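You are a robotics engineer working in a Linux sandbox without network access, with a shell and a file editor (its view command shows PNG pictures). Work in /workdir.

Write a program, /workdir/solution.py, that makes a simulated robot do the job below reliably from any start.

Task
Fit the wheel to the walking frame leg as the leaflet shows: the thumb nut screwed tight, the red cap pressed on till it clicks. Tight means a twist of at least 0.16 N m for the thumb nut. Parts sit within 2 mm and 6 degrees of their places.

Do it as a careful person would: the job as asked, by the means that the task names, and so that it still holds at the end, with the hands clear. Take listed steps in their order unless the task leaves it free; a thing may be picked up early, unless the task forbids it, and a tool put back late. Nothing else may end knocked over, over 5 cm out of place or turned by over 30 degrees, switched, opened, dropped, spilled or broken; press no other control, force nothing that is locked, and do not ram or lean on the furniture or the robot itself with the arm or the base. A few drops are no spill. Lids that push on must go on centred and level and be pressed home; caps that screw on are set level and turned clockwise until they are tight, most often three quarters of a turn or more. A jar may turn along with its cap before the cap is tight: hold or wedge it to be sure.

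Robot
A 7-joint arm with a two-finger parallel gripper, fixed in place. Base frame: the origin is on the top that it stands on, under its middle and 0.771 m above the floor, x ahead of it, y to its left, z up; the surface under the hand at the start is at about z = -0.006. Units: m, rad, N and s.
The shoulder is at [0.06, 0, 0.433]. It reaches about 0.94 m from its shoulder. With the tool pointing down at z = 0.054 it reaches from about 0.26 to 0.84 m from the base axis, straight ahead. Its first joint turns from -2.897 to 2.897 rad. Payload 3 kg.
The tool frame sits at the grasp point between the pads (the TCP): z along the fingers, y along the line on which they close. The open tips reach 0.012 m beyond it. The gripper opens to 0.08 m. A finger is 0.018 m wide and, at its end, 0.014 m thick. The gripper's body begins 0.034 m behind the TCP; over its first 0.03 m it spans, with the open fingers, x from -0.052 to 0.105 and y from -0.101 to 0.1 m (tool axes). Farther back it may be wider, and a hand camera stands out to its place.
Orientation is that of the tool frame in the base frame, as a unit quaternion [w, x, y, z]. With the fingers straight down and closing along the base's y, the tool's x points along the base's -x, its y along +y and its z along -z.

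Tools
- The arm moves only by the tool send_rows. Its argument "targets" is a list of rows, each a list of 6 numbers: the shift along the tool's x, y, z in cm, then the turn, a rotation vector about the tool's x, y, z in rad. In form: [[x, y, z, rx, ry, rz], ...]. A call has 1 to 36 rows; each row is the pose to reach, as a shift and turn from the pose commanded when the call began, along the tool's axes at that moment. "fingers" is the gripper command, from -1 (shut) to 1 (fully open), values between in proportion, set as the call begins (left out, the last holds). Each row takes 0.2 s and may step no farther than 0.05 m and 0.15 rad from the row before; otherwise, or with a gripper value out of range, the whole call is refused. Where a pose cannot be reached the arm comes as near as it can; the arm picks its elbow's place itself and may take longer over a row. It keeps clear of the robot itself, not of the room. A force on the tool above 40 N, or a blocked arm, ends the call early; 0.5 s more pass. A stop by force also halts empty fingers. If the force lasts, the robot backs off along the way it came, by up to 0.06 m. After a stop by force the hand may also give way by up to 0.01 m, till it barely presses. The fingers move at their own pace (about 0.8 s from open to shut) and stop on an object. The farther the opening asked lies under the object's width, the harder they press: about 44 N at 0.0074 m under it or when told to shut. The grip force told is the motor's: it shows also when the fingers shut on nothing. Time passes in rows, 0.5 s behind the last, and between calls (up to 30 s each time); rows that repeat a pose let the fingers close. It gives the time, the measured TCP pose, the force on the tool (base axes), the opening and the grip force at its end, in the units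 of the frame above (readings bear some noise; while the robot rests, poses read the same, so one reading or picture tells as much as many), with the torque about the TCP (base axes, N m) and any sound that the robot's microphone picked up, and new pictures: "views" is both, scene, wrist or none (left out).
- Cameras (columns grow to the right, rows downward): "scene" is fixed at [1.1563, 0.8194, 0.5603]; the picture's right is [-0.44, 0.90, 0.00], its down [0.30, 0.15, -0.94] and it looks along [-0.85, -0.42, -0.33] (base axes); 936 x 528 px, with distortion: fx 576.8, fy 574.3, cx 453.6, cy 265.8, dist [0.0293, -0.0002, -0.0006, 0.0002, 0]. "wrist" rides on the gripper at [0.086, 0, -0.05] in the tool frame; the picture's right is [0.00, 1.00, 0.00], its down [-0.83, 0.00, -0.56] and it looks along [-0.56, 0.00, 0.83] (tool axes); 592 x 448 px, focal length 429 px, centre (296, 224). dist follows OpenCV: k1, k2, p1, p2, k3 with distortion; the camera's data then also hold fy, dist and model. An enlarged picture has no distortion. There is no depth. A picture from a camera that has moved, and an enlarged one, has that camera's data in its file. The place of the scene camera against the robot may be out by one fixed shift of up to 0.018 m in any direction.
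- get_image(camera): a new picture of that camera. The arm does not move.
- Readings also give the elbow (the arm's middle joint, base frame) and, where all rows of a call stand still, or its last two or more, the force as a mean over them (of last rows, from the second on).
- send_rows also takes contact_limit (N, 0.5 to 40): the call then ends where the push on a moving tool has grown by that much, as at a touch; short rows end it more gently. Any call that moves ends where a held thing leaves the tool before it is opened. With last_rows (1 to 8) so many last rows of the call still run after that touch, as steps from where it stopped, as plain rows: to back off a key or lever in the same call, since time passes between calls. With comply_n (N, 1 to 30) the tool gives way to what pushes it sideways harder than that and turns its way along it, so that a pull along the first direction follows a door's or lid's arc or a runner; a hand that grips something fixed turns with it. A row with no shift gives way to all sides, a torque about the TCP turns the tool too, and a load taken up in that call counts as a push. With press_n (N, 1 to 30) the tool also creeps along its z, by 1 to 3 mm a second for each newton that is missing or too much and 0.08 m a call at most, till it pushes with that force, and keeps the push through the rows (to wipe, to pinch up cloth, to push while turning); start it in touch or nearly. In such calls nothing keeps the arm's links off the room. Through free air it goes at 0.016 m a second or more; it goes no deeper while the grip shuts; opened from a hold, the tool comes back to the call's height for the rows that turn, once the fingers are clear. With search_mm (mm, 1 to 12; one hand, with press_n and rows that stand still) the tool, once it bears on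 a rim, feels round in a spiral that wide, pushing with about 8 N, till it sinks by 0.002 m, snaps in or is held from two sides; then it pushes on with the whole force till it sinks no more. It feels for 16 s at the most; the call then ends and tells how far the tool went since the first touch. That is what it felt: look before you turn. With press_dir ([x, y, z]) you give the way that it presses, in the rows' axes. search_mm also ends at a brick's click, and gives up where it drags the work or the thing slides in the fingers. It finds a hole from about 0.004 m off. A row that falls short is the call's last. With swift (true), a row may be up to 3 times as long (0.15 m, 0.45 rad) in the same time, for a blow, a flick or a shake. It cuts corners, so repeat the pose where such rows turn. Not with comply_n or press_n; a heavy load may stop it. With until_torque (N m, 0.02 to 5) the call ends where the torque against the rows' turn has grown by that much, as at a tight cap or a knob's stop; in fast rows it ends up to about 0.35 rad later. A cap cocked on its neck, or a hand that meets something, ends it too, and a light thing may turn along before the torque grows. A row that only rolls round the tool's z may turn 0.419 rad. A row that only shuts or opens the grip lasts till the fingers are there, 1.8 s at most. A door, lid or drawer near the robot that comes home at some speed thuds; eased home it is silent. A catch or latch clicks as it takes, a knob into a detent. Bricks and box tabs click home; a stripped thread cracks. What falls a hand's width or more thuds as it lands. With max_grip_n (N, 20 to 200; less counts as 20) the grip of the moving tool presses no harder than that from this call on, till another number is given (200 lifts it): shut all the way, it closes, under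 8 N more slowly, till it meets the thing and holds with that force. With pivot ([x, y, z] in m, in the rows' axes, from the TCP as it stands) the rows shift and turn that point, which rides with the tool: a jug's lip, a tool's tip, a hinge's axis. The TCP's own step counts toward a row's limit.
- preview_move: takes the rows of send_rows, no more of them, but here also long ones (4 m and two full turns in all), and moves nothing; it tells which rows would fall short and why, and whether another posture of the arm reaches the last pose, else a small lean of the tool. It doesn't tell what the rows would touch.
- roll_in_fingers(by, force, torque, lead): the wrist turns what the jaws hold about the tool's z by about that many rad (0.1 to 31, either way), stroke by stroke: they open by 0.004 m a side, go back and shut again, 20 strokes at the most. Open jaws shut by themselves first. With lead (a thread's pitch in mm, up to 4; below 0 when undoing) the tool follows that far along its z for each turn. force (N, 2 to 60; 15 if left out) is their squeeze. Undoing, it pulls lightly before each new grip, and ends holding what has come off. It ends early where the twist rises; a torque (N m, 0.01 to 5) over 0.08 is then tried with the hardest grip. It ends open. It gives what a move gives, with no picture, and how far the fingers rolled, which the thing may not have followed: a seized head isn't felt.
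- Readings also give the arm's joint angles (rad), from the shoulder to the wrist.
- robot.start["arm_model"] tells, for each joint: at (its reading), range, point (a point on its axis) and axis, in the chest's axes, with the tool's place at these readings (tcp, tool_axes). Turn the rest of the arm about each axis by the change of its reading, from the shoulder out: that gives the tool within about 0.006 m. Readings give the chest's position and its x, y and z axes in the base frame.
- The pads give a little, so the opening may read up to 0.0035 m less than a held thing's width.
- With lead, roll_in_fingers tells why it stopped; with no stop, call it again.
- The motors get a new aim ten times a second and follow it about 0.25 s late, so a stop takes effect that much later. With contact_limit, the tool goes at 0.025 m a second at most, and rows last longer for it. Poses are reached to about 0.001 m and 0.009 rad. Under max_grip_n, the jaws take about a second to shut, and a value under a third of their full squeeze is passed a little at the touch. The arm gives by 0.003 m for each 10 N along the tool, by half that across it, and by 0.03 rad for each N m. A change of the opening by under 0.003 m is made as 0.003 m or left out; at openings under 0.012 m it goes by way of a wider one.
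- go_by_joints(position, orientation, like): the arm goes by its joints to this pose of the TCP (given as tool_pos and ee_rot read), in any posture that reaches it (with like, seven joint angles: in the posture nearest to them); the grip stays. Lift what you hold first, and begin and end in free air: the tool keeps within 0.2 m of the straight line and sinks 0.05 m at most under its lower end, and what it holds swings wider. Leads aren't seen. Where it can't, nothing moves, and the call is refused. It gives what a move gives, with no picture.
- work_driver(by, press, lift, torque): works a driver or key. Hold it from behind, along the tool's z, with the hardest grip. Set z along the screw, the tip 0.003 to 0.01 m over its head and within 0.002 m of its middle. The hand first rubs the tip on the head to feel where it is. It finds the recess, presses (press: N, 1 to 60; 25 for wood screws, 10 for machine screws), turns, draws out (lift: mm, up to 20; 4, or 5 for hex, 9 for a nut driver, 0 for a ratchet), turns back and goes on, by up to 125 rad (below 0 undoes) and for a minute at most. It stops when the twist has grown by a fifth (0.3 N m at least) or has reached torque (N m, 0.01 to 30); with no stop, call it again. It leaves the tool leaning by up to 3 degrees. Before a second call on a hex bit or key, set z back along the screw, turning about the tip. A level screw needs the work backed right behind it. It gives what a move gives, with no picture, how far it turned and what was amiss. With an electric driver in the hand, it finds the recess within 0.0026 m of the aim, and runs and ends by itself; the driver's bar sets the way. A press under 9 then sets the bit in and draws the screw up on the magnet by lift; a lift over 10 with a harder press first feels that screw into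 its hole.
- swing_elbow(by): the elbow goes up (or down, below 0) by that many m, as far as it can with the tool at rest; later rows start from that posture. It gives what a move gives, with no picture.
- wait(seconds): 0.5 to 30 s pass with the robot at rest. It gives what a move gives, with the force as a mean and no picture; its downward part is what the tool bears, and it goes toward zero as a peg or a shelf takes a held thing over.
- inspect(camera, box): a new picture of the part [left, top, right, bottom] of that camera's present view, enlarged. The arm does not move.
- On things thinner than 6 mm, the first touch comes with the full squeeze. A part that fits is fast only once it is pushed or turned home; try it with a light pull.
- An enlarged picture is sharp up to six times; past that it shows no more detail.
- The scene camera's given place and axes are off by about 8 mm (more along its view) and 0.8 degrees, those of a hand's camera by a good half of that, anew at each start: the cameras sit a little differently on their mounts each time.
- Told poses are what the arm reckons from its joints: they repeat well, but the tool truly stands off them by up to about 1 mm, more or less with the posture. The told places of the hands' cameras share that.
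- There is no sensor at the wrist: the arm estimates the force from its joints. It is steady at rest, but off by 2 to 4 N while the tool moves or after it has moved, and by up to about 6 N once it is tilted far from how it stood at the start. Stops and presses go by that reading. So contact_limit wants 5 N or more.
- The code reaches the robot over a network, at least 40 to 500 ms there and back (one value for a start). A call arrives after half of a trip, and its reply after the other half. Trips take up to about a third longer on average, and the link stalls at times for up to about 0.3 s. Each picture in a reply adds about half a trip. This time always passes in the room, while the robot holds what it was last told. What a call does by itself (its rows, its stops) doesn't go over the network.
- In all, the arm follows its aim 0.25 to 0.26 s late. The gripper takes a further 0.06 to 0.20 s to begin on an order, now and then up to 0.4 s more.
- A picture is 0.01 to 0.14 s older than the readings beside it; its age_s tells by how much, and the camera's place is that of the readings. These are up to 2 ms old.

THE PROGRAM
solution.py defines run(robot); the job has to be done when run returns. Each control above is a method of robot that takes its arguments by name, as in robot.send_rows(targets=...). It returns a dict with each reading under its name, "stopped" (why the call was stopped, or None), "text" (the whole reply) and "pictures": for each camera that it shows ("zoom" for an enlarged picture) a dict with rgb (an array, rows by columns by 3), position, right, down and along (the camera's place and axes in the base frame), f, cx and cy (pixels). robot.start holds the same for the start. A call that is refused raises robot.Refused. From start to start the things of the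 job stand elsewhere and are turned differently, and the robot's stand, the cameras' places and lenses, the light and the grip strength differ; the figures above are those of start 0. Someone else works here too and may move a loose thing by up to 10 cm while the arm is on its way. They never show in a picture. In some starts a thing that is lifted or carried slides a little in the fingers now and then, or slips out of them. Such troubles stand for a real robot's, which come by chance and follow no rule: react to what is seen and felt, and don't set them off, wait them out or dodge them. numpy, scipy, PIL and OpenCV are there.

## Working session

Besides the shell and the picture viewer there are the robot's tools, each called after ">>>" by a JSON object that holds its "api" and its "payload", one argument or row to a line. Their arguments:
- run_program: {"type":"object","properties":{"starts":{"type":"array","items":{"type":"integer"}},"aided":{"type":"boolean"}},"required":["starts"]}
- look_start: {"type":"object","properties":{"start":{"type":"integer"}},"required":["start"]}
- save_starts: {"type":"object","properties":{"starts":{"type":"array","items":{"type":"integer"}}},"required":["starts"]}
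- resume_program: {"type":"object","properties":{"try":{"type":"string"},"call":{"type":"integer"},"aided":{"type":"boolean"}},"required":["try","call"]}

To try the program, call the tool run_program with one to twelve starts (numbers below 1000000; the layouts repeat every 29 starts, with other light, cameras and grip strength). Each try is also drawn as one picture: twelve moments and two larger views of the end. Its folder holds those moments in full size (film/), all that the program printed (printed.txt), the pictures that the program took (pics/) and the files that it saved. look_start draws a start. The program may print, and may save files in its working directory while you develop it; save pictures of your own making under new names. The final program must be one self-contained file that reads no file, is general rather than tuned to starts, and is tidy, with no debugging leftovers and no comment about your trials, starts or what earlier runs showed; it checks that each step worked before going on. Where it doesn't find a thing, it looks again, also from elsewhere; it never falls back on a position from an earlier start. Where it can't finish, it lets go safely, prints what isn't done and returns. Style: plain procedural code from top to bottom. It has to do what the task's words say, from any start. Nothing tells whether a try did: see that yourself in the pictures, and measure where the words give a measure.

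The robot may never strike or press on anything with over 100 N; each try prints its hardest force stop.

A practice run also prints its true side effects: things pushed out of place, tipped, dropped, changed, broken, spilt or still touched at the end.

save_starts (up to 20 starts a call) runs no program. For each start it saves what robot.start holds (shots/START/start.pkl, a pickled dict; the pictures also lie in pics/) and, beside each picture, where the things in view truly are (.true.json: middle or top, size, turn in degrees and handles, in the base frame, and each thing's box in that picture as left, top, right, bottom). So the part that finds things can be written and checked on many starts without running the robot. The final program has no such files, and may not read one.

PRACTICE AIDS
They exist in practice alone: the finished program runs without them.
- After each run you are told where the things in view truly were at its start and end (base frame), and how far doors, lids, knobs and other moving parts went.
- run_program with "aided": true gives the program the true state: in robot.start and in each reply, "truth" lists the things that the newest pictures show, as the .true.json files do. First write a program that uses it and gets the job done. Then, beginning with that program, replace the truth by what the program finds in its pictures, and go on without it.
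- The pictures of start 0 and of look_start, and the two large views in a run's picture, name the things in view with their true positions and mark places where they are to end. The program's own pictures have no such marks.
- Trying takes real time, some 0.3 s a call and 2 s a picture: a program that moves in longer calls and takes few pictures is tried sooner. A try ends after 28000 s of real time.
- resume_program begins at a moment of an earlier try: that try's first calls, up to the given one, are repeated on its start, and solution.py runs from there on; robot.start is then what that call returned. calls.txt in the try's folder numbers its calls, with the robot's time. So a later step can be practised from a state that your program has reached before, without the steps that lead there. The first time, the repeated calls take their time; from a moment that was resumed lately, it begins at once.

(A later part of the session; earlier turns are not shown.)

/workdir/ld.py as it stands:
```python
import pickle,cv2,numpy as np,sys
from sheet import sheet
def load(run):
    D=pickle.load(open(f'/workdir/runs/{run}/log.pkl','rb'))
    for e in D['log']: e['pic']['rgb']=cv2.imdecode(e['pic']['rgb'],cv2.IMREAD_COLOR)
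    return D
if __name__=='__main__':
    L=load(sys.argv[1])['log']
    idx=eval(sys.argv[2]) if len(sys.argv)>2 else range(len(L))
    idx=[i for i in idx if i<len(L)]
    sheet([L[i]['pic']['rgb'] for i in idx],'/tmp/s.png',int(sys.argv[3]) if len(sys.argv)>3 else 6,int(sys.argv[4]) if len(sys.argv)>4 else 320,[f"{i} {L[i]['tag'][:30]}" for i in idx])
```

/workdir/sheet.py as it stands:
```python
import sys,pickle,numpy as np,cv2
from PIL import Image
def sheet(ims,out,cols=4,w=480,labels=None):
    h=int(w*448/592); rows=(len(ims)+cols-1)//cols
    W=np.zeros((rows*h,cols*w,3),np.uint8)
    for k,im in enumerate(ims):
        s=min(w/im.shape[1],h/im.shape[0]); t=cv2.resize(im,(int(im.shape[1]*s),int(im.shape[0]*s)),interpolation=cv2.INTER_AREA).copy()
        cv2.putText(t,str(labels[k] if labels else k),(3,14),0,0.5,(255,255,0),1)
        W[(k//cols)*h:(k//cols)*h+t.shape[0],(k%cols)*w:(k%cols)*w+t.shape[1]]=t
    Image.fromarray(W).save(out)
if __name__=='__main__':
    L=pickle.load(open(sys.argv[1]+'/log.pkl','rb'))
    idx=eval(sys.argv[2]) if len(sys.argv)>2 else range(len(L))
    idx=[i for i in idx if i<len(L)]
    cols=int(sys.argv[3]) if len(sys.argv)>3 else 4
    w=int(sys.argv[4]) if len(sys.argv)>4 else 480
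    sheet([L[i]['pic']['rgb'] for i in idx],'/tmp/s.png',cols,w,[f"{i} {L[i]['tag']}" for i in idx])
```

```bash
cd /workdir && cat > sh.sh <<'E'
#!/bin/bash
# ./sh.sh RUN [from-pattern] : trace without calls ;  ./sh.sh RUN -c FROM TO : calls
f=runs/$1/out.txt
if [ "$2" = "-c" ]; then awk -v a=$3 -v b=$4 '/^  #/{n=substr($1,2)+0} n>=a&&n<=b' $f | sed -E 's/real=[0-9]* //; s/send_r //; s/; the commanded pose.*//; s/: the force on the tool changed by as much as was asked/ TOUCH/; s/contact_limit/lim/' | if [ -n "$5" ]; then cat; else sed -E 's/q \[[^]]*\] //'; fi | cut -c1-250
else awk -v p="$2" 'p==""||$0~p{on=1} /^  #/{n=$1} on&&!/^  #/{print n, $0}' $f | grep -vE '^[^ ]* (>> (look_in_hand|height_on_axle|reach_for|hover|slide_on|put_on|drive_home)|<< (look_in_hand = True|press_home|fit_part))' | sed -E 's/ cpu [0-9.]*//; s/<(drive_home|fit_part|put_on_axle|measure_kit)//g' | cut -c1-200; fi
E
chmod +x sh.sh; ./sh.sh 012_start1 'fit_part bearing'; ./sh.sh 012_start3 'fit_part bearing' | tail -32
```

```text
#176 >> fit_part bearing -64 3
#176 >> pick <bearing [ 0.3402 -0.0841 -0.0059]> .
#177 >> let_go
#179 << let_go = None
#293 FIT pic 43 fit_lying<reach_for<pick wheel sup 0.80 p [0.4524 0.6082 0.0123] tilt 0.3 d [0.6, 0.7, -0.4] err [0.4, 0.2, -0.7] truetilt 0
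#294 << reach_for = <wheel [0.4524 0.6082 0.0123]> <plan cost 0.12 p [0.4525 0.6082 0.0326] yaw 173 lean 0>
#299 FIT pic 44 look_in_hand<pick wheel sup 0.76 p [0.4528 0.6082 0.0621] tilt 0.2 d [0.6, 0.2, 0.1] err [0.8, -0.8, -0.9] truetilt 0
#299    held [-0.3928  0.2276 20.1292] axis [ 0.008  -0.0023 -1.    ]
#299 << pick = True
#306 FIT pic 45 fit_axle<look_at_axle<hover axle sup 0.80 p [0.2232 0.4608 0.1025] tilt 0.1 d [0.2, -0.1, 0.0] err [-0.6, 0.3, 0.5] truetilt 0
#311 FIT pic 46 look_in_hand<hover wheel sup 0.75 p [0.2225 0.4603 0.1242] tilt 0.2 d [-0.1, -0.3, -0.4] err [0.5, 0.3, -0.8] truetilt 0
#311    held [-0.1049  0.112  20.5447] axis [ 0.0077  0.0004 -1.    ]
#313 << hover = True
#315 << slide_on = True
#317 << put_on_axle = True
#323 FIT pic 47 fit_axle<look_at_axle<height_on_axle axle sup 0.78 p [0.2229 0.4606 0.1025] tilt 0.1 d [-0.3, -0.3, 0.0] err [-0.9, 0.0, 0.5] truetilt 0
#324 FIT pic 48 height_on_axle wheel sup 0.88 p [0.2234 0.4609 0.0536] tilt 0.3 d [0.4, 0.3, -24.8] err [0.4, -0.1, -1.4] truetilt 0
#324 << height_on_axle = -0.000692
#324 << drive_home = True
#324 >> fit_part bearing -34.9 8
#324 >> pick <bearing [ 0.2271  0.2013 -0.002 ]> .
#330 FIT pic 49 fit_lying<reach_for<pick bearing sup 0.75 p [ 0.2277  0.2011 -0.0038] tilt 0.3 d [0.6, -0.2, -1.8] err [-0.3, 0.1, 0.2] truetilt 0
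#331 << reach_for = <bearing [ 0.2277  0.2011 -0.0038]> <plan cost 3.52 p [0.2277 0.201  0.0096] yaw 6 lean 0>
#336 FIT pic 50 look_in_hand<pick bearing sup 0.89 p [0.2274 0.2003 0.0452] tilt 0.2 d [0.1, -0.2, -0.1] err [-0.6, -0.7, 0.2] truetilt 0
#336    held [-0.4385  0.2268 13.9891] axis [ 0.0096 -0.0097 -0.9999]
#336 << pick = True
#339 << hover = False
#339 >> lost .
#340 >> search .
#347 FIT pic 52 fit_lying<scan<search bearing sup 0.82 p [ 0.2298  0.3592 -0.0006] tilt 10.5 d [0.2, -0.6, -1.3] err [-0.2, -1.8, -0.6] truetilt 0
#347 << search = None
#347 << lost = None
#347 << put_on_axle = False
#347 >> pick <bearing [ 0.2298  0.3592 -0.0006]> .
#348 >> let_go
#350 << let_go = None
```

```bash
cd /workdir && ./sh.sh 012_start3 -c 324 348 q;  grep -A9 '<< measure_kit' runs/012_start1/out.txt;  grep -A9 '<< measure_kit' runs/012_start3/out.txt; python3 ld.py 012_start3 "[49,50,51,52]" 2 600
```

```text
  #324 picture 48 close_picture<height_on_axle<drive_home<fit_part
FIT pic 48 height_on_axle<drive_home<fit_part wheel sup 0.88 p [0.2234 0.4609 0.0536] tilt 0.3 d [0.4, 0.3, -24.8] err [0.4, -0.1, -1.4] truetilt 0 cpu 0.2
<< height_on_axle = -0.000692
<< drive_home = True
<< fit_part = None
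>> fit_part bearing -34.9 8
>> pick <bearing [ 0.2271  0.2013 -0.002 ]> .
  #325 set_jaws<pick<fit_part t=434.1 [0.2301, 0.4656, 0.1693] F [1.5, -0.8, -1.0] Mz -0.03 q [1.09, 0.36, 0.12, 2.4, -0.1, 0.39, 0.37] w 0.0328 {'fingers': -0.169} 
>> reach_for <bearing [ 0.2271  0.2013 -0.002 ]> .
  #326 move<travel<reach_for<pick t=439.4 [0.2371, 0.3138, 0.1626] F [1.0, 1.4, -1.5] Mz 0.0 q [0.35, 0.18, 0.58, 2.8, -0.54, 0.21, -1.97] w 0.0328 {} 
  #327 move<travel<reach_for<pick t=440.5 [0.2896, 0.277, 0.1611] F [-0.5, 0.2, -1.3] Mz -0.12 q [0.19, 0.19, 0.56, 2.8, -0.5, 0.21, -2.18] w 0.0328 {} 
  #328 move<travel<reach_for<pick t=442.6 [0.2274, 0.2014, 0.055] F [1.4, 0.0, -1.1] Mz -0.11 q [1.44, 0.77, -0.66, 2.83, -0.95, -0.54, -1.61] w 0.0328 {} 
  #329 move<settle<travel<reach_for t=443.8 [0.2267, 0.2017, 0.0548] F [1.2, 0.9, -0.7] Mz -0.08 q [1.42, 0.75, -0.64, 2.84, -0.93, -0.53, -1.63] w 0.0328 {} 
  #330 picture 49 close_picture<reach_for<pick<fit_part
FIT pic 49 fit_lying<reach_for<pick bearing sup 0.75 p [ 0.2277  0.2011 -0.0038] tilt 0.3 d [0.6, -0.2, -1.8] err [-0.3, 0.1, 0.2] truetilt 0 cpu 0.2
  #331 move<reach_for<pick<fit_part t=445.8 [0.2275, 0.2006, 0.0547] F [0.9, 1.0, -0.6] Mz -0.23 q [1.38, 0.74, -0.61, 2.85, -0.87, -0.53, -1.54] w 0.0328 {} 
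<< reach_for = <bearing [ 0.2277  0.2011 -0.0038]> <plan cost 3.52 p [0.2277 0.201  0.0096] yaw 6 lean 0>
  #332 move<feel<pick<fit_part t=449.6 [0.2286, 0.2008, 0.0101] F [1.4, -0.4, -1.0] Mz -0.09 q [1.06, 0.82, -0.23, 2.82, -0.34, -0.52, -2.04] w 0.0328 {'lim': 7} 
  #333 set_jaws<pick<fit_part t=451.5 [0.2281, 0.201, 0.0101] F [1.1, 0.2, -1.1] Mz -0.13 q [1.08, 0.83, -0.23, 2.83, -0.34, -0.54, -2.04] w 0.023 {'fingers': -1.0} 
  #334 move<pick<fit_part t=452.7 [0.228, 0.2007, 0.0156] F [0.0, -0.1, -0.6] Mz -0.2 q [1.08, 0.81, -0.23, 2.84, -0.34, -0.53, -2.04] w 0.023 {} 
  #335 move<pick<fit_part t=454.1 [0.2277, 0.2004, 0.0592] F [1.6, 0.2, -1.5] Mz -0.25 q [1.08, 0.6, -0.27, 2.94, -0.38, -0.42, -2.05] w 0.023 {} 
>> look_in_hand
  #336 picture 50 close_picture<look_in_hand<pick<fit_part
FIT pic 50 look_in_hand<pick<fit_part bearing sup 0.89 p [0.2274 0.2003 0.0452] tilt 0.2 d [0.1, -0.2, -0.1] err [-0.6, -0.7, 0.2] truetilt 0 cpu 0.1
<< look_in_hand = True
   held [-0.4385  0.2268 13.9891] axis [ 0.0096 -0.0097 -0.9999]
<< pick = True
>> put_on_axle bearing -34.9 8
>> hover .
  #337 move<travel<look_at_axle<hover t=456.1 [0.2918, 0.2766, 0.1618] F [1.3, -0.2, -1.8] Mz -0.11 q [0.47, 0.16, 0.33, 2.83, -0.31, 0.16, -2.15] w 0.023 {} 
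  #338 move<travel<look_at_axle<hover t=457.2 [0.2357, 0.314, 0.1609] F [1.1, 0.0, -1.0] Mz -0.14 q [0.62, 0.16, 0.35, 2.83, -0.35, 0.16, -1.94] w 0.023 {} 
  #339 move<travel<look_at_axle<hover t=458.5 [0.2237, 0.4005, 0.1656] F [1.7, -0.7, -0.4] Mz -0.19 q [0.83, 0.27, 0.3, 2.61, -0.29, 0.28, -1.7] w 0.0 {} heard: thud / stopped in row 3: the held thing left the tool
<< hover = False
>> lost .
  #340 set_jaws<lost<put_on_axle<fit_part t=460.8 [0.2238, 0.4008, 0.1658] F [1.5, 0.0, -0.1] Mz -0.23 q [0.83, 0.27, 0.3, 2.61, -0.29, 0.28, -1.7] w 0.0796 {'fingers': 1.0} 
>> search .
  #341 move<travel<go_and_see<search t=465.1 [0.2464, 0.4328, 0.2007] F [0.8, -0.3, -0.3] Mz -0.27 q [1.2, 0.42, -0.02, 2.09, -0.05, 1.14, -0.07] w 0.0796 {} 
  #342 move<travel<go_and_see<search t=466.5 [0.2517, 0.439, 0.2071] F [0.6, 0.7, -0.3] Mz -0.38 q [1.16, 0.48, -0.03, 1.99, 0.1, 1.28, 0.08] w 0.0796 {} 
  #343 move<settle<travel<go_and_see t=467.6 [0.2508, 0.438, 0.2072] F [-0.7, 1.3, -0.1] Mz -0.31 q [1.16, 0.47, -0.04, 2.0, 0.1, 1.26, 0.09] w 0.0796 {} 
  #344 move<settle<travel<go_and_see t=468.7 [0.2509, 0.4381, 0.2072] F [-0.7, 1.3, -0.2] Mz -0.31 q [1.16, 0.47, -0.04, 2.0, 0.1, 1.26, 0.09] w 0.0796 {} 
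  #345 move<settle<travel<go_and_see t=469.8 [0.2509, 0.4381, 0.2071] F [1.0, 1.0, 0.4] Mz -0.32 q [1.16, 0.47, -0.03, 2.0, 0.1, 1.27, 0.08] w 0.0796 {} 
  #346 picture 51 wide_picture<scan<search<lost
  #347 picture 52 close_picture<scan<search<lost
FIT pic 52 fit_lying<scan<search bearing sup 0.82 p [ 0.2298  0.3592 -0.0006] tilt 10.5 d [0.2, -0.6, -1.3] err [-0.2, -1.8, -0.6] truetilt 0 cpu 0.2
<< search = None
<< lost = None
<< put_on_axle = False
>> pick <bearing [ 0.2298  0.3592 -0.0006]> .
  #348 set_jaws<pick<fit_part t=472.5 [0.2509, 0.4381, 0.2071] F [0.8, 0.9, 0.5] Mz -0.33 q [1.16, 0.47, -0.03, 2.0, 0.1, 1.27, 0.08] w 0.0328 {'fingers': -0.169} 
>> reach_for <bearing [ 0.2298  0.3592 -0.0006]> .
>> let_go
<< measure_kit = None
   fix [ 1.9085  1.6203  5.2161 -2.4607 -2.9474 -5.524 ] scale 1.0107371087423005
   part washer [ 0.6141 -0.0899  0.0053] err [-0.9, 0.1, 0.3] truetilt 0
   part nut [ 0.6135 -0.0011  0.002 ] err [-0.5, -0.1, -1.0] truetilt 0
   part cap [ 0.6742 -0.1228 -0.0008] err [0.2, -0.8, -3.8] truetilt 0
   part spacer [ 0.4956 -0.0947 -0.0015] err [-0.4, -0.7, -2.5] truetilt 0
   part bearing [ 0.2859 -0.0611 -0.0051] err [-1.1, -1.1, -4.1] truetilt 0
   part bearing [ 0.3402 -0.0841 -0.0059] err [-0.8, -2.1, -4.9] truetilt 0
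   part wheel [ 0.7818 -0.0032  0.0114] err [-0.2, -0.2, -1.6] truetilt 0
   part axle [0.5257 0.0189 0.1046] err [-0.4, -0.8, -0.4] truetilt 0
<< measure_kit = None
   fix [ 3.7674  1.057   0.9377  9.1693 -6.5097 -5.8954] scale 0.9776130122138511
   part washer [0.3566 0.4842 0.0072] err [-1.4, -0.8, 1.2] truetilt 0
   part nut [0.2795 0.522  0.003 ] err [-0.5, -1.0, -1.0] truetilt 0
   part cap [ 0.2902  0.4498 -0.0004] err [0.2, -1.2, -4.4] truetilt 0
   part bearing [0.2457 0.2459 0.001 ] err [-0.3, -0.1, 1.0] truetilt 16
   part spacer [0.294  0.34   0.0008] err [-0.0, -1.0, -1.2] truetilt 0
   part bearing [ 0.2271  0.2013 -0.002 ] err [-0.9, 0.3, 2.0] truetilt 0
   part wheel [0.4518 0.6075 0.0127] err [-0.2, -0.5, -0.3] truetilt 0
   part axle [0.2234 0.4615 0.1025] err [-0.4, -0.0, 0.5] truetilt 0
```

View /tmp/s.png

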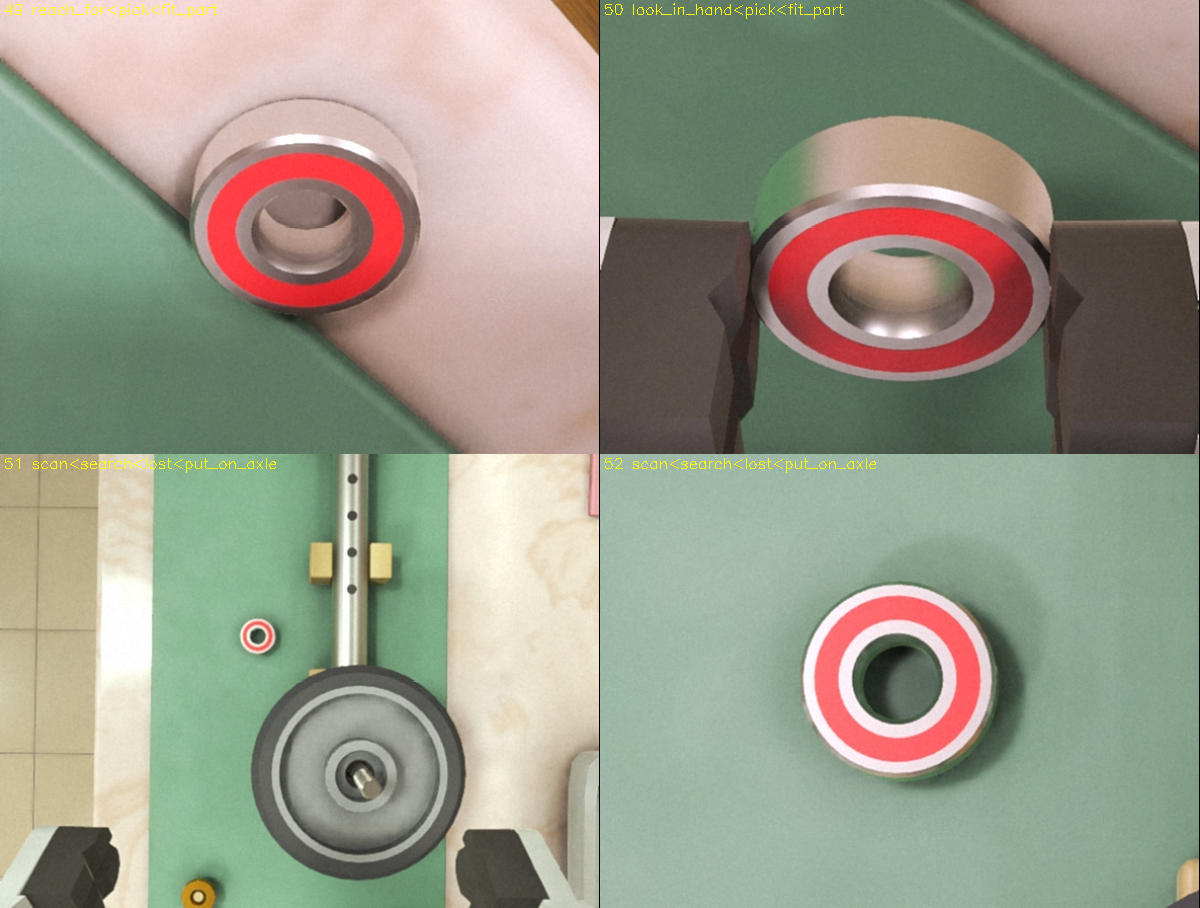

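```bash
cd /workdir && ./sh.sh 012_start0 'fit_part bearing' | grep -v 'axle sup' | cut -c1-170
```

```text
#116 >> fit_part bearing -64 3
#116 >> pick <bearing [0.2586 0.263  0.0021]> .
#123 FIT pic 26 fit_lying<reach_for<pick bearing sup 0.84 p [0.2592 0.2632 0.0015] tilt 0.1 d [0.6, 0.2, -0.7] err [0.2, 0.2, -0.5] truetilt 0
#130 FIT pic 27 fit_lying<reach_for<pick bearing sup 0.84 p [0.2588 0.2632 0.0015] tilt 0.1 d [-0.4, 0.0, -0.0] err [-0.2, 0.2, -0.5] truetilt 0
#131 << reach_for = <bearing [0.2588 0.2632 0.0015]> <plan cost 0.20 p [0.2588 0.2632 0.0111] yaw -92 lean 0>
#136 FIT pic 28 look_in_hand<pick bearing sup 0.86 p [0.2588 0.2635 0.0508] tilt 0.1 d [0.0, 0.4, -0.1] err [0.8, 0.5, -0.2] truetilt 0
#136    held [-0.4352  0.018   9.5806] axis [ 0.009  -0.0041 -1.    ]
#136 << pick = True
#147 FIT pic 30 look_in_hand<hover bearing sup 0.85 p [0.272  0.4304 0.1138] tilt 0.4 d [0.4, 0.3, -0.3] err [1.0, 0.4, -0.2] truetilt 0
#147    held [-0.6059 -0.4369  9.9121] axis [ 0.0084  0.0008 -1.    ]
#150 << hover = True
#165 << slide_on = True
#167 << put_on_axle = True
#174 FIT pic 32 height_on_axle bearing sup 0.78 p [0.272  0.4297 0.0665] tilt 0.5 d [0.1, -0.3, -6.7] err [0.0, -0.3, 0.5] truetilt 0
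#174 << height_on_axle = 0.02482
#174 >> press_home bearing -64 0.02482
#202 FIT pic 35 height_on_axle bearing sup 0.75 p [0.2711 0.4302 0.0422] tilt 0.2 d [-0.5, 0.1, -31.0] err [0.1, 0.2, 1.2] truetilt 0
#202 << height_on_axle = 0.0004963
#202 << drive_home = True
#202 >> fit_part wheel -49.3 -1.5
#202 >> clear_way_for_wheel -49.3
#202 >> pick <nut [0.3934 0.3655 0.0053]> .
#210 FIT pic 36 fit_lying<reach_for<pick nut sup 0.77 p [0.3938 0.366  0.0049] tilt 1.2 d [0.4, 0.5, -0.4] err [0.8, 0.0, -0.1] truetilt 0
#211 << reach_for = <nut [0.3938 0.366  0.0049]> <plan cost 0.15 p [0.3939 0.3659 0.013 ] yaw 147 lean 1>
#216 FIT pic 37 look_in_hand<pick<clear_way_for_wheel nut sup 0.78 p [0.3933 0.3654 0.0546] tilt 0.6 d [0.3, -0.5, -0.4] err [1.3, -0.6, -0.4] truetilt 0
#216    held [0.2962 0.0442 8.0538] axis [ 0.0278 -0.0033 -0.9996]
#216 << pick = True
#216 >> put_down
#224 FIT pic 38 look_in_hand<put_down<clear_way_for_wheel nut sup 0.83 p [0.4412 0.4899 0.0468] tilt 0.5 d [0.4, -0.7, 0.5] err [1.2, -0.1, -0.2] truetilt 1
#224    held [ 0.7194 -0.6525  7.5269] axis [ 0.0294 -0.0018 -0.9996]
#228 << put_down = None
#228 << clear_way_for_wheel = None
#228 >> pick <wheel [0.4427 0.6237 0.0147]> .
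#236 FIT pic 39 fit_lying<reach_for<pick wheel sup 0.85 p [0.443  0.6242 0.0144] tilt 0.1 d [0.3, 0.4, -0.3] err [0.0, 0.2, -0.6] truetilt 0
#237 << reach_for = <wheel [0.443  0.6242 0.0144]> <plan cost 0.01 p [0.4431 0.6242 0.0348] yaw -113 lean 0>
#242 FIT pic 40 look_in_hand<pick wheel sup 0.77 p [0.4433 0.6249 0.0636] tilt 0.4 d [1.1, 0.3, 0.2] err [0.3, -0.1, -0.4] truetilt 0
#242    held [-1.7245 -0.4399 20.0833] axis [ 0.0087  0.001  -1.    ]
#242 << pick = True
#253 FIT pic 42 look_in_hand<hover wheel sup 0.78 p [0.2712 0.4299 0.1262] tilt 0.3 d [-0.3, -0.3, -0.4] err [0.2, 0.9, -0.8] truetilt 1
#253    held [-1.4056 -0.1782 20.4826] axis [ 0.0085 -0.0002 -1.    ]
#256 << hover = True
#258 << slide_on = True
#260 << put_on_axle = True
#266 FIT pic 44 height_on_axle wheel sup 0.88 p [0.2716 0.4297 0.0556] tilt 0.2 d [-0.0, 0.0, -24.8] err [0.6, -0.3, -0.4] truetilt 0
#266 << height_on_axle = -0.0005437
#266 << drive_home = True
#266 >> fit_part bearing -34.9 8
#266 >> pick <bearing [0.2996 0.2323 0.0011]> .
#274 FIT pic 45 fit_lying<reach_for<pick bearing sup 0.77 p [ 0.3     0.2318 -0.0002] tilt 10.1 d [0.4, -0.4, -1.3] err [0.0, -0.2, -0.2] truetilt 10
#275 << reach_for = <bearing [ 0.3     0.2318 -0.0002]> <plan cost 1.11 p [0.3021 0.2303 0.0116] yaw 155 lean -7>
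#280 FIT pic 46 look_in_hand<pick bearing sup 0.86 p [0.2933 0.233  0.0483] tilt 10.0 d [0.4, -0.4, 0.3] err [1.3, -0.0, -0.7] truetilt 10
#280    held [ 4.1464 -0.2328 11.3415] axis [-0.2936 -0.0026 -0.9559]
#280 << pick = True
#280 >> put_down
#291 >> lost .
#292 >> search .
#302 FIT pic 48 fit_lying<scan<search bearing sup 0.80 p [0.2144 0.2045 0.0026] tilt 0.1 d [1.2, -0.2, 0.5] err [0.4, -0.5, 0.6] truetilt 0
#302 << search = None
#302 << lost = None
#302 << put_down = None
#302 >> pick <bearing [0.2144 0.2045 0.0026]> .
#311 FIT pic 49 fit_lying<reach_for<pick bearing sup 0.80 p [0.2141 0.205  0.0015] tilt 0.3 d [-0.3, 0.5, -1.0] err [0.1, -0.0, -0.5] truetilt 0
#312 << reach_for = <bearing [0.2141 0.205  0.0015]> <plan cost 0.54 p [0.214  0.205  0.0112] yaw 11 lean 0>
#317 FIT pic 50 look_in_hand<pick bearing sup 0.82 p [0.2137 0.2049 0.0502] tilt 0.0 d [-0.2, -0.0, -0.4] err [-0.3, -0.1, -0.8] truetilt 0
#317    held [-0.2528 -0.0184  9.7116] axis [ 0.0068  0.0006 -1.    ]
#317 << pick = True
#328 FIT pic 52 look_in_hand<hover bearing sup 0.84 p [0.2717 0.4295 0.1143] tilt 0.5 d [0.2, 0.4, 0.0] err [-0.3, 0.5, -0.7] truetilt 0
#328    held [-0.2442 -0.476   9.7084] axis [ 0.0038  0.0005 -1.    ]
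#331 << hover = True
#343 << slide_on = True
#345 << put_on_axle = True
#352 FIT pic 54 height_on_axle bearing sup 0.80 p [0.2723 0.4294 0.0797] tilt 0.6 d [0.4, -0.3, -7.9] err [0.3, 0.4, -0.3] truetilt 2
#352 << height_on_axle = 0.009301
#352 >> press_home bearing -34.9 0.009301
#376 FIT pic 57 height_on_axle bearing sup 0.73 p [0.269  0.4267 0.0714] tilt 0.0 d [0.3, 0.1, -16.1] err [0.0, 0.7, 0.4] truetilt 0
#376 << height_on_axle = 0.001067
#376 >> press_home bearing -34.9 0.001067
#397 FIT pic 60 height_on_axle bearing sup 0.77 p [0.2669 0.4241 0.0715] tilt 0.3 d [0.2, 0.2, -16.0] err [-0.1, 0.1, 0.5] truetilt 0
#397 << height_on_axle = 0.001167
#397 >> press_home bearing -34.9 0.001167
#417 FIT pic 63 height_on_axle bearing sup 0.72 p [0.2678 0.4249 0.0713] tilt 0.1 d [0.3, 0.2, -16.2] err [0.8, -0.1, 0.3] truetilt 0
#417 << height_on_axle = 0.0009532
#417 >> press_home bearing -34.9 0.0009532
#439 FIT pic 66 height_on_axle bearing sup 0.72 p [0.2678 0.4256 0.0715] tilt 0.2 d [0.3, 0.2, -16.1] err [-0.2, 0.6, 0.5] truetilt 0
#439 << height_on_axle = 0.001099
#439 >> press_home bearing -34.9 0.001099
#453 >> let_go
#455 << let_go = None
```

```bash
cd /workdir && ./sh.sh 012_start2 'fit_part wheel' | grep -v 'axle sup' | cut -c1-170
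```

```text
#205 >> fit_part wheel -49.3 -1.5
#205 >> clear_way_for_wheel -49.3
#205 << clear_way_for_wheel = None
#205 >> pick <wheel [0.2211 0.7926 0.0101]> .
#212 FIT pic 35 fit_lying<reach_for<pick wheel sup 0.79 p [0.2196 0.794  0.0111] tilt 0.2 d [-1.5, 1.4, 1.0] err [0.6, 1.0, -1.9] truetilt 0
#213 << reach_for = <wheel [0.2196 0.794  0.0111]> <plan cost 0.32 p [0.2195 0.7945 0.0339] yaw -86 lean -17>
#218 FIT pic 36 look_in_hand<pick wheel sup 0.70 p [0.2202 0.7814 0.0585] tilt 0.2 d [-0.6, -0.1, 0.0] err [0.2, 1.4, -1.5] truetilt 0
#218    held [ 6.9745  0.2207 21.9287] axis [-0.2949  0.0043 -0.9555]
#218 << pick = True
#229 FIT pic 38 look_in_hand<hover wheel sup 0.72 p [0.0635 0.5349 0.128 ] tilt 0.1 d [0.2, 0.1, 0.1] err [-0.5, 0.9, -1.0] truetilt 0
#229    held [ 6.9401  0.02   21.8382] axis [-0.2939  0.0039 -0.9558]
#232 << hover = True
#234 << slide_on = True
#236 << put_on_axle = True
#244 FIT pic 40 height_on_axle wheel sup 0.88 p [0.0643 0.5347 0.0532] tilt 0.2 d [-0.1, 0.3, -26.4] err [0.3, 0.7, -1.8] truetilt 0
#244 << height_on_axle = -0.001267
#244 << drive_home = True
#244 >> fit_part bearing -34.9 8
#244 >> pick <bearing [ 0.156   0.3257 -0.0019]> .
#252 FIT pic 41 fit_lying<reach_for<pick bearing sup 0.82 p [ 0.1551  0.3271 -0.0022] tilt 0.2 d [-0.9, 1.4, -0.4] err [1.1, 0.1, -1.2] truetilt 0
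#253 << reach_for = <bearing [ 0.1551  0.3271 -0.0022]> <plan cost 1.02 p [0.1551 0.3271 0.0074] yaw 138 lean 0>
#259 FIT pic 42 look_in_hand<pick bearing sup 0.88 p [0.1549 0.3281 0.0471] tilt 0.1 d [0.5, 0.4, 0.3] err [0.9, 0.1, -0.9] truetilt 0
#259    held [0.5665 0.5363 9.5541] axis [ 0.0007 -0.0045 -1.    ]
#259 << pick = True
#270 FIT pic 44 look_in_hand<hover bearing sup 0.89 p [0.0648 0.5343 0.1133] tilt 0.4 d [0.4, -0.2, -0.2] err [0.8, 0.3, -0.7] truetilt 0
#270    held [0.7225 0.1391 9.786 ] axis [-0.0016 -0.0008 -1.    ]
#273 << hover = True
#285 << slide_on = True
#287 << put_on_axle = True
#294 FIT pic 46 height_on_axle bearing sup 0.77 p [0.0648 0.5338 0.0823] tilt 0.5 d [0.7, 0.3, -4.8] err [0.8, 0.8, -0.7] truetilt 0
#294 << height_on_axle = 0.01305
#294 >> press_home bearing -34.9 0.01305
#317 FIT pic 49 height_on_axle bearing sup 0.75 p [0.0638 0.5335 0.07  ] tilt 0.2 d [0.0, -0.0, -17.1] err [0.8, 0.5, -1.0] truetilt 0
#317 << height_on_axle = 0.0007538
#317 << drive_home = True
#317 >> fit_part washer -29 3
#317 >> pick <washer [0.1884 0.6021 0.0045]> .
#325 FIT pic 50 fit_lying<reach_for<pick washer sup 0.88 p [0.1865 0.6029 0.0032] tilt 0.3 d [-2.0, 0.8, -1.3] err [-0.5, -0.1, -1.8] truetilt 0
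#326 << reach_for = <washer [0.1865 0.6029 0.0032]> <plan cost 0.43 p [0.1865 0.6029 0.012 ] yaw 29 lean -0>
#331 FIT pic 51 look_in_hand<pick washer sup 0.79 p [0.187  0.602  0.0529] tilt 0.1 d [0.2, 0.4, 0.3] err [-0.0, -1.0, -1.1] truetilt 0
#331    held [ 0.2589 -0.0213  8.1485] axis [-0.0059  0.0003 -1.    ]
#331 << pick = True
#343 FIT pic 53 look_in_hand<hover washer sup 0.83 p [0.0645 0.5332 0.1125] tilt 0.3 d [-0.1, -0.5, 0.4] err [0.5, -0.8, -1.5] truetilt 0
#343    held [0.0055 0.3826 7.7876] axis [-0.0103 -0.0013 -0.9999]
#346 << hover = True
#348 << slide_on = True
#350 << put_on_axle = True
#357 FIT pic 55 height_on_axle washer sup 0.84 p [0.0642 0.534  0.0755] tilt 0.2 d [-0.1, 0.1, -14.6] err [0.2, 0.0, -1.5] truetilt 0
#357 << height_on_axle = 0.0002473
#357 << drive_home = True
#357 >> fit_part nut -17.7 5
#357 >> pick <nut [0.1474 0.6789 0.0011]> .
#364 FIT pic 56 fit_lying<reach_for<pick nut sup 0.83 p [0.1456 0.6796 0.0017] tilt 0.3 d [-1.8, 0.7, 0.6] err [0.6, -0.4, -1.3] truetilt 0
#365 << reach_for = <nut [0.1456 0.6796 0.0017]> <plan cost 0.03 p [0.1457 0.6796 0.0096] yaw 4 lean -0>
#370 FIT pic 57 look_in_hand<pick nut sup 0.77 p [0.1454 0.6792 0.0508] tilt 0.4 d [-0.5, 0.0, -0.5] err [-0.6, 0.2, -1.2] truetilt 0
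#370    held [-0.6743  0.0702  8.1876] axis [ 0.0028 -0.0047 -1.    ]
#370 << pick = True
#381 FIT pic 59 look_in_hand<hover nut sup 0.78 p [0.0651 0.5336 0.1183] tilt 0.3 d [0.4, -0.3, 0.7] err [0.1, -0.4, -0.7] truetilt 1
#381    held [-0.3345  0.4342  7.501 ] axis [ 0.0014 -0.0041 -1.    ]
#384 << hover = True
#386 << slide_on = True
#388 << put_on_axle = True
#395 FIT pic 61 height_on_axle nut sup 0.79 p [0.0643 0.5343 0.0954] tilt 0.2 d [-0.2, 0.0, -0.4] err [0.3, 0.3, -0.6] truetilt 0
#395 << height_on_axle = 0.008657
#395 >> screw_down -17.7 0.008657
#409 << screw_down = False
#416 FIT pic 64 height_on_axle nut sup 0.76 p [0.0635 0.5339 0.0876] tilt 0.4 d [0.2, -0.2, -8.2] err [0.5, -0.1, -0.4] truetilt 0
#416 << height_on_axle = 0.0008052
#416 >> screw_down -17.7 0.0008052
#429 >> carried_twist
#434 << carried_twist = 0.04
#435 << screw_down = False
#442 FIT pic 67 height_on_axle nut sup 0.81 p [0.064  0.533  0.0863] tilt 0.1 d [-0.1, 0.3, -9.5] err [1.0, 0.0, -0.7] truetilt 0
#442 << height_on_axle = -0.0004453
#442 >> screw_down -17.7 -0.0004453
#454 >> carried_twist
#459 << carried_twist = 0.03
#460 << screw_down = False
#464 FIT pic 70 height_on_axle nut sup 0.79 p [0.0639 0.5331 0.0863] tilt 0.2 d [-0.2, 0.3, -9.5] err [-0.1, 0.1, -0.7] truetilt 0
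#464 << height_on_axle = -0.000505
#464 >> screw_down -17.7 -0.000505
#476 >> carried_twist
#481 << carried_twist = 0.03
#482 << screw_down = False
#489 FIT pic 73 height_on_axle nut sup 0.79 p [0.0641 0.5332 0.0863] tilt 0.3 d [-0.1, 0.3, -9.5] err [0.1, 0.2, -0.7] truetilt 0
#489 << height_on_axle = -0.0004471
#489 >> screw_down -17.7 -0.0004471
#500 >> carried_twist
#505 << carried_twist = 0.04
#506 << screw_down = False
#506 >> let_go
#508 << let_go = None
```

```bash
cd /workdir && grep -E '^  #(40[5-9]|42[6-9]|43[0-5]|45[3-9]) ' runs/012_start2/out.txt | sed -E 's/real=[0-9]* //' | cut -c1-520;  ./sh.sh 012_start0 -c 280 292; ./sh.sh 012_start0 -c 360 369;  ./sh.sh 012_start0 -c 383 391
```

```text
  #405 send_r move<settle<screw_down<drive_home t=467.1 [0.0648, 0.534, 0.1363] F [-1.6, -0.3, 0.7] Mz -0.04 q [1.37, 0.52, 0.17, 2.25, -0.21, 0.39, -0.63] w 0.0462 {} 
  #406 send_r move<feel<screw_down<drive_home t=469.4 [0.0639, 0.5342, 0.1067] F [0.1, 0.2, 1.3] Mz 0.08 q [1.39, 0.6, 0.14, 2.22, -0.24, 0.34, -0.61] w 0.0462 {'contact_limit': 7} 
  #407 roll_i screw_down<drive_home<fit_part t=535.0 [0.064, 0.5351, 0.104] F [0.9, 0.4, 0.7] Mz 0.05 q [1.73, 0.6, -0.13, 2.22, 0.27, 0.33, 1.99] w 0.049 {'by': 31, 'lead': 1.5, 'torque': 0.3} fingers rolled: 18.675 / strokes: 7
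  #408 roll_i screw_down<drive_home<fit_part t=598.0 [0.0632, 0.5341, 0.1004] F [0.0, 1.1, 0.0] Mz -0.07 q [1.69, 0.61, -0.1, 2.22, 0.19, 0.32, 2.07] w 0.0496 {'by': 31, 'lead': 1.5, 'torque': 0.3} fingers rolled: 15.708 / strokes: 6
  #409 send_r move<withdraw<screw_down<drive_home t=599.2 [0.0636, 0.5342, 0.1398] F [-0.1, -0.6, -0.9] Mz 0.03 q [1.87, 0.52, -0.26, 2.24, 0.34, 0.4, 1.96] w 0.0496 {} 
  #426 send_r move<settle<screw_down<drive_home t=618.7 [0.0638, 0.534, 0.1283] F [0.1, -0.8, -0.5] Mz 0.09 q [1.37, 0.54, 0.17, 2.24, -0.25, 0.38, -0.6] w 0.0465 {} 
  #427 send_r move<settle<screw_down<drive_home t=619.7 [0.0636, 0.5339, 0.1283] F [-0.5, 1.0, -2.0] Mz 0.1 q [1.36, 0.54, 0.18, 2.24, -0.24, 0.37, -0.62] w 0.0465 {} 
  #428 send_r move<feel<screw_down<drive_home t=621.9 [0.0635, 0.5335, 0.099] F [-0.8, 1.5, 1.7] Mz 0.04 q [1.37, 0.62, 0.16, 2.21, -0.26, 0.33, -0.6] w 0.0465 {'contact_limit': 7} 
  #429 roll_i screw_down<drive_home<fit_part t=648.8 [0.0633, 0.5336, 0.0981] F [-1.6, 1.6, 0.4] Mz 0.06 q [1.29, 0.63, 0.23, 2.2, -0.4, 0.35, -0.44] w 0.0499 {'by': 31, 'lead': 1.5, 'torque': 0.3} fingers rolled: 3.927 / strokes: 4 / stopped: the twist at the wrist rose to the torque asked for
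  #430 send_r set_jaws<carried_twist<screw_down<drive_home t=650.6 [0.0633, 0.5336, 0.0981] F [-1.7, 1.6, 0.5] Mz 0.06 q [1.29, 0.63, 0.23, 2.2, -0.4, 0.35, -0.44] w 0.0316 {'fingers': -1.0} 
  #431 send_r carried_twist<screw_down<drive_home<fit_part t=651.7 [0.0634, 0.5336, 0.098] F [-1.2, 1.5, 0.4] Mz 0.07 q [1.29, 0.63, 0.23, 2.2, -0.4, 0.35, -0.44] w 0.0316 {'until_torque': 0.28} stopped in row 3: the torque grew by the amount asked; the commanded pose is now the measured one
  #432 wait carried_twist<screw_down<drive_home<fit_part t=652.8 [0.0634, 0.5336, 0.098] F [-1.1, 1.6, 0.4] Mz 0.07 q [1.29, 0.63, 0.23, 2.2, -0.4, 0.35, -0.44] w 0.0316 {'seconds': 0.5} 
  #433 send_r set_jaws<carried_twist<screw_down<drive_home t=654.5 [0.0634, 0.5336, 0.098] F [-1.5, 1.7, 0.2] Mz 0.04 q [1.29, 0.63, 0.23, 2.2, -0.4, 0.35, -0.44] w 0.0425 {'fingers': 0.055} 
  #434 wait carried_twist<screw_down<drive_home<fit_part t=655.6 [0.0634, 0.5336, 0.098] F [-1.5, 1.7, 0.2] Mz 0.03 q [1.29, 0.63, 0.23, 2.2, -0.4, 0.35, -0.44] w 0.0425 {'seconds': 0.5} 
  #435 send_r move<withdraw<screw_down<drive_home t=656.8 [0.063, 0.5336, 0.1401] F [0.0, 0.4, -1.0] Mz -0.11 q [1.24, 0.52, 0.29, 2.24, -0.36, 0.42, -0.47] w 0.0425 {} 
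  #453 send_r move<feel<screw_down<drive_home t=674.3 [0.0638, 0.5334, 0.0973] F [0.7, 0.0, 0.2] Mz -0.04 q [1.27, 0.64, 0.24, 2.2, -0.44, 0.35, -0.47] w 0.0465 {'contact_limit': 7} 
  #454 roll_i screw_down<drive_home<fit_part t=686.7 [0.0641, 0.5331, 0.097] F [1.1, 0.5, 0.2] Mz 0.12 q [1.27, 0.64, 0.24, 2.2, -0.44, 0.35, -0.45] w 0.0487 {'by': 31, 'lead': 1.5, 'torque': 0.3} fingers rolled: 0.035 / strokes: 2 / stopped: the twist at the wrist rose to the torque asked for
  #455 send_r set_jaws<carried_twist<screw_down<drive_home t=688.3 [0.0641, 0.5331, 0.097] F [1.1, 0.4, 0.2] Mz 0.11 q [1.27, 0.64, 0.24, 2.2, -0.44, 0.35, -0.45] w 0.0313 {'fingers': -1.0} 
  #456 send_r carried_twist<screw_down<drive_home<fit_part t=689.4 [0.0642, 0.5331, 0.097] F [0.2, -0.4, 0.6] Mz 0.17 q [1.27, 0.64, 0.24, 2.2, -0.44, 0.35, -0.45] w 0.0313 {'until_torque': 0.28} stopped in row 3: the torque grew by the amount asked; the commanded pose is now the measured one
  #457 wait carried_twist<screw_down<drive_home<fit_part t=690.5 [0.0642, 0.5331, 0.097] F [0.2, -0.4, 0.5] Mz 0.16 q [1.27, 0.64, 0.24, 2.2, -0.44, 0.35, -0.45] w 0.0313 {'seconds': 0.5} 
  #458 send_r set_jaws<carried_twist<screw_down<drive_home t=692.1 [0.0642, 0.5331, 0.097] F [0.2, -0.2, 0.4] Mz 0.14 q [1.27, 0.64, 0.24, 2.2, -0.44, 0.35, -0.45] w 0.0425 {'fingers': 0.055} 
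  #459 wait carried_twist<screw_down<drive_home<fit_part t=693.2 [0.0642, 0.5331, 0.097] F [0.1, -0.2, 0.4] Mz 0.13 q [1.27, 0.64, 0.24, 2.2, -0.44, 0.35, -0.45] w 0.0425 {'seconds': 0.5} 
  #280 picture 46 close_picture<look_in_hand<pick<fit_part
FIT pic 46 look_in_hand<pick<fit_part bearing sup 0.86 p [0.2933 0.233  0.0483] tilt 10.0 d [0.4, -0.4, 0.3] err [1.3, -0.0, -0.7] truetilt 10 cpu 0.1
<< look_in_hand = True
   held [ 4.1464 -0.2328 11.3415] axis [-0.2936 -0.0026 -0.9559]
<< pick = True
>> put_down
  #281 move<travel<put_down<fit_part t=365.2 [0.3163, 0.2511, 0.164] F [-0.4, -0.7, -2.0] Mz 0.14 w 0.0227 {} 
  #282 move<travel<put_down<fit_part t=366.3 [0.2769, 0.288, 0.1629] F [0.0, -0.9, -1.5] Mz 0.21 w 0.0227 {} 
  #283 move<travel<put_down<fit_part t=370.8 [0.2777, 0.2885, 0.1631] F [0.9, -1.0, -1.4] Mz 0.11 w 0.0227 {} 
  #284 move<travel<put_down<fit_part t=375.2 [0.277, 0.2873, 0.1636] F [-0.3, -0.3, 0.1] Mz 0.15 w 0.0227 {} 
  #285 go_by_ mend_posture<travel<put_down<fit_part t=377.3 [0.2155, 0.2005, 0.114] F [-0.4, -1.9, -1.0] Mz 0.05 w 0.0 {} heard: thud / stopped: the held thing left the tool
  #286 move<travel<put_down<fit_part t=378.8 [0.2928, 0.2766, 0.1627] F [-0.7, -1.1, -1.5] Mz 0.2 w 0.0 {} 
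  #287 go_by_ mend_posture<travel<put_down<fit_part t=381.4 [0.2929, 0.2762, 0.1627] F [-0.1, -1.2, -1.0] Mz 0.02 w 0.0 {} 
  #288 move<travel<put_down<fit_part t=382.9 [0.2919, 0.276, 0.0537] F [-0.1, 0.8, -1.6] Mz 0.22 w 0.0 {} 
  #289 move<settle<travel<put_down t=384.1 [0.2933, 0.2755, 0.055] F [-0.3, 0.2, -1.5] Mz 0.17 w 0.0 {} 
  #290 move<settle<travel<put_down t=385.2 [0.2918, 0.276, 0.0538] F [0.0, 0.4, -1.7] Mz 0.15 w 0.0 {} 
  #291 move<settle<travel<put_down t=386.4 [0.2928, 0.2757, 0.0538] F [0.5, 0.0, -1.7] Mz 0.15 w 0.0 {} 
>> lost .
  #292 set_jaws<lost<put_down<fit_part t=388.4 [0.2928, 0.2757, 0.0538] F [0.3, -0.2, -1.5] Mz 0.15 w 0.0801 {'fingers': 1.0} 
>> search .
  #360 move<push<press_home<drive_home t=477.5 [0.2711, 0.4299, 0.0957] F [-0.4, -0.9, 1.9] Mz 0.09 w 0.0129 {'lim': np.float64(35.0)} 
  #361 move<push<press_home<drive_home t=478.6 [0.2718, 0.4298, 0.0956] F [-2.8, -1.8, 9.6] Mz 0.07 w 0.0129 {'lim': np.float64(33.2)} 
  #362 move<push<press_home<drive_home t=479.5 [0.272, 0.4299, 0.0955] F [-3.7, -4.3, 16.0] Mz 0.09 w 0.0129 {'lim': np.float64(25.5)} 
  #363 move<push<press_home<drive_home t=480.4 [0.272, 0.43, 0.0944] F [-2.8, -4.7, 17.1] Mz 0.08 w 0.0129 {'lim': np.float64(19.1)} 
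  #364 move<push<press_home<drive_home t=481.5 [0.2719, 0.4304, 0.0919] F [-1.8, -1.5, 17.3] Mz 0.07 w 0.0129 {'lim': np.float64(18.0)} 
  #365 move<push<press_home<drive_home t=482.6 [0.2722, 0.4305, 0.088] F [-1.0, -1.4, 17.0] Mz 0.05 w 0.0129 {'lim': np.float64(17.8)} 
  #366 move<push<press_home<drive_home t=483.8 [0.272, 0.4304, 0.0875] F [-0.8, -0.9, 24.1] Mz 0.15 w 0.0129 {'lim': np.float64(18.1)} 
  #367 move<push<press_home<drive_home t=484.7 [0.2719, 0.4305, 0.0874] F [-0.5, -2.6, 31.6] Mz 0.15 w 0.0129 {'lim': np.float64(11.0)} 
  #368 move<push<press_home<drive_home t=485.6 [0.272, 0.4303, 0.0874] F [0.3, -0.6, 35.4] Mz 0.18 w 0.0129 {'lim': 6} 
  #369 move<press_home<drive_home<fit_part t=487.1 [0.2692, 0.4245, 0.1203] F [-1.9, -0.8, -1.0] Mz 0.04 w 0.0129 {} 
<< press_home = None
>> height_on_axle bearing -34.9
  #383 move<push<press_home<drive_home t=502.5 [0.269, 0.4268, 0.0877] F [1.1, -1.3, 0.5] Mz 0.14 w 0.0129 {'lim': np.float64(35.0)} 
  #384 move<push<press_home<drive_home t=503.4 [0.269, 0.427, 0.0876] F [-0.1, -0.7, 7.0] Mz 0.13 w 0.0129 {'lim': np.float64(34.5)} 
  #385 move<push<press_home<drive_home t=504.3 [0.2691, 0.427, 0.0876] F [0.2, -1.8, 12.2] Mz 0.13 w 0.0129 {'lim': np.float64(28.0)} 
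  #386 move<push<press_home<drive_home t=505.3 [0.2692, 0.4272, 0.0876] F [0.0, -3.2, 19.1] Mz 0.16 w 0.0133 {'lim': np.float64(22.8)} 
  #387 move<push<press_home<drive_home t=506.2 [0.2694, 0.4274, 0.0873] F [-0.6, -2.2, 23.9] Mz 0.09 w 0.0133 {'lim': np.float64(15.9)} 
  #388 move<push<press_home<drive_home t=507.2 [0.2694, 0.4274, 0.0873] F [0.1, -4.2, 31.2] Mz 0.09 w 0.0133 {'lim': np.float64(11.1)} 
  #389 move<push<press_home<drive_home t=508.1 [0.2694, 0.4275, 0.0872] F [0.0, -3.1, 34.9] Mz -0.03 w 0.0133 {'lim': 6} 
  #390 move<press_home<drive_home<fit_part t=509.6 [0.2669, 0.423, 0.1216] F [-0.1, 0.4, -1.0] Mz 0.18 w 0.0129 {} 
<< press_home = None
>> height_on_axle bearing -34.9
  #391 move<travel<look_at_axle<height_on_axle t=510.7 [0.2672, 0.4226, 0.1636] F [0.6, -1.0, -2.3] Mz 0.07 w 0.0129 {} 
```

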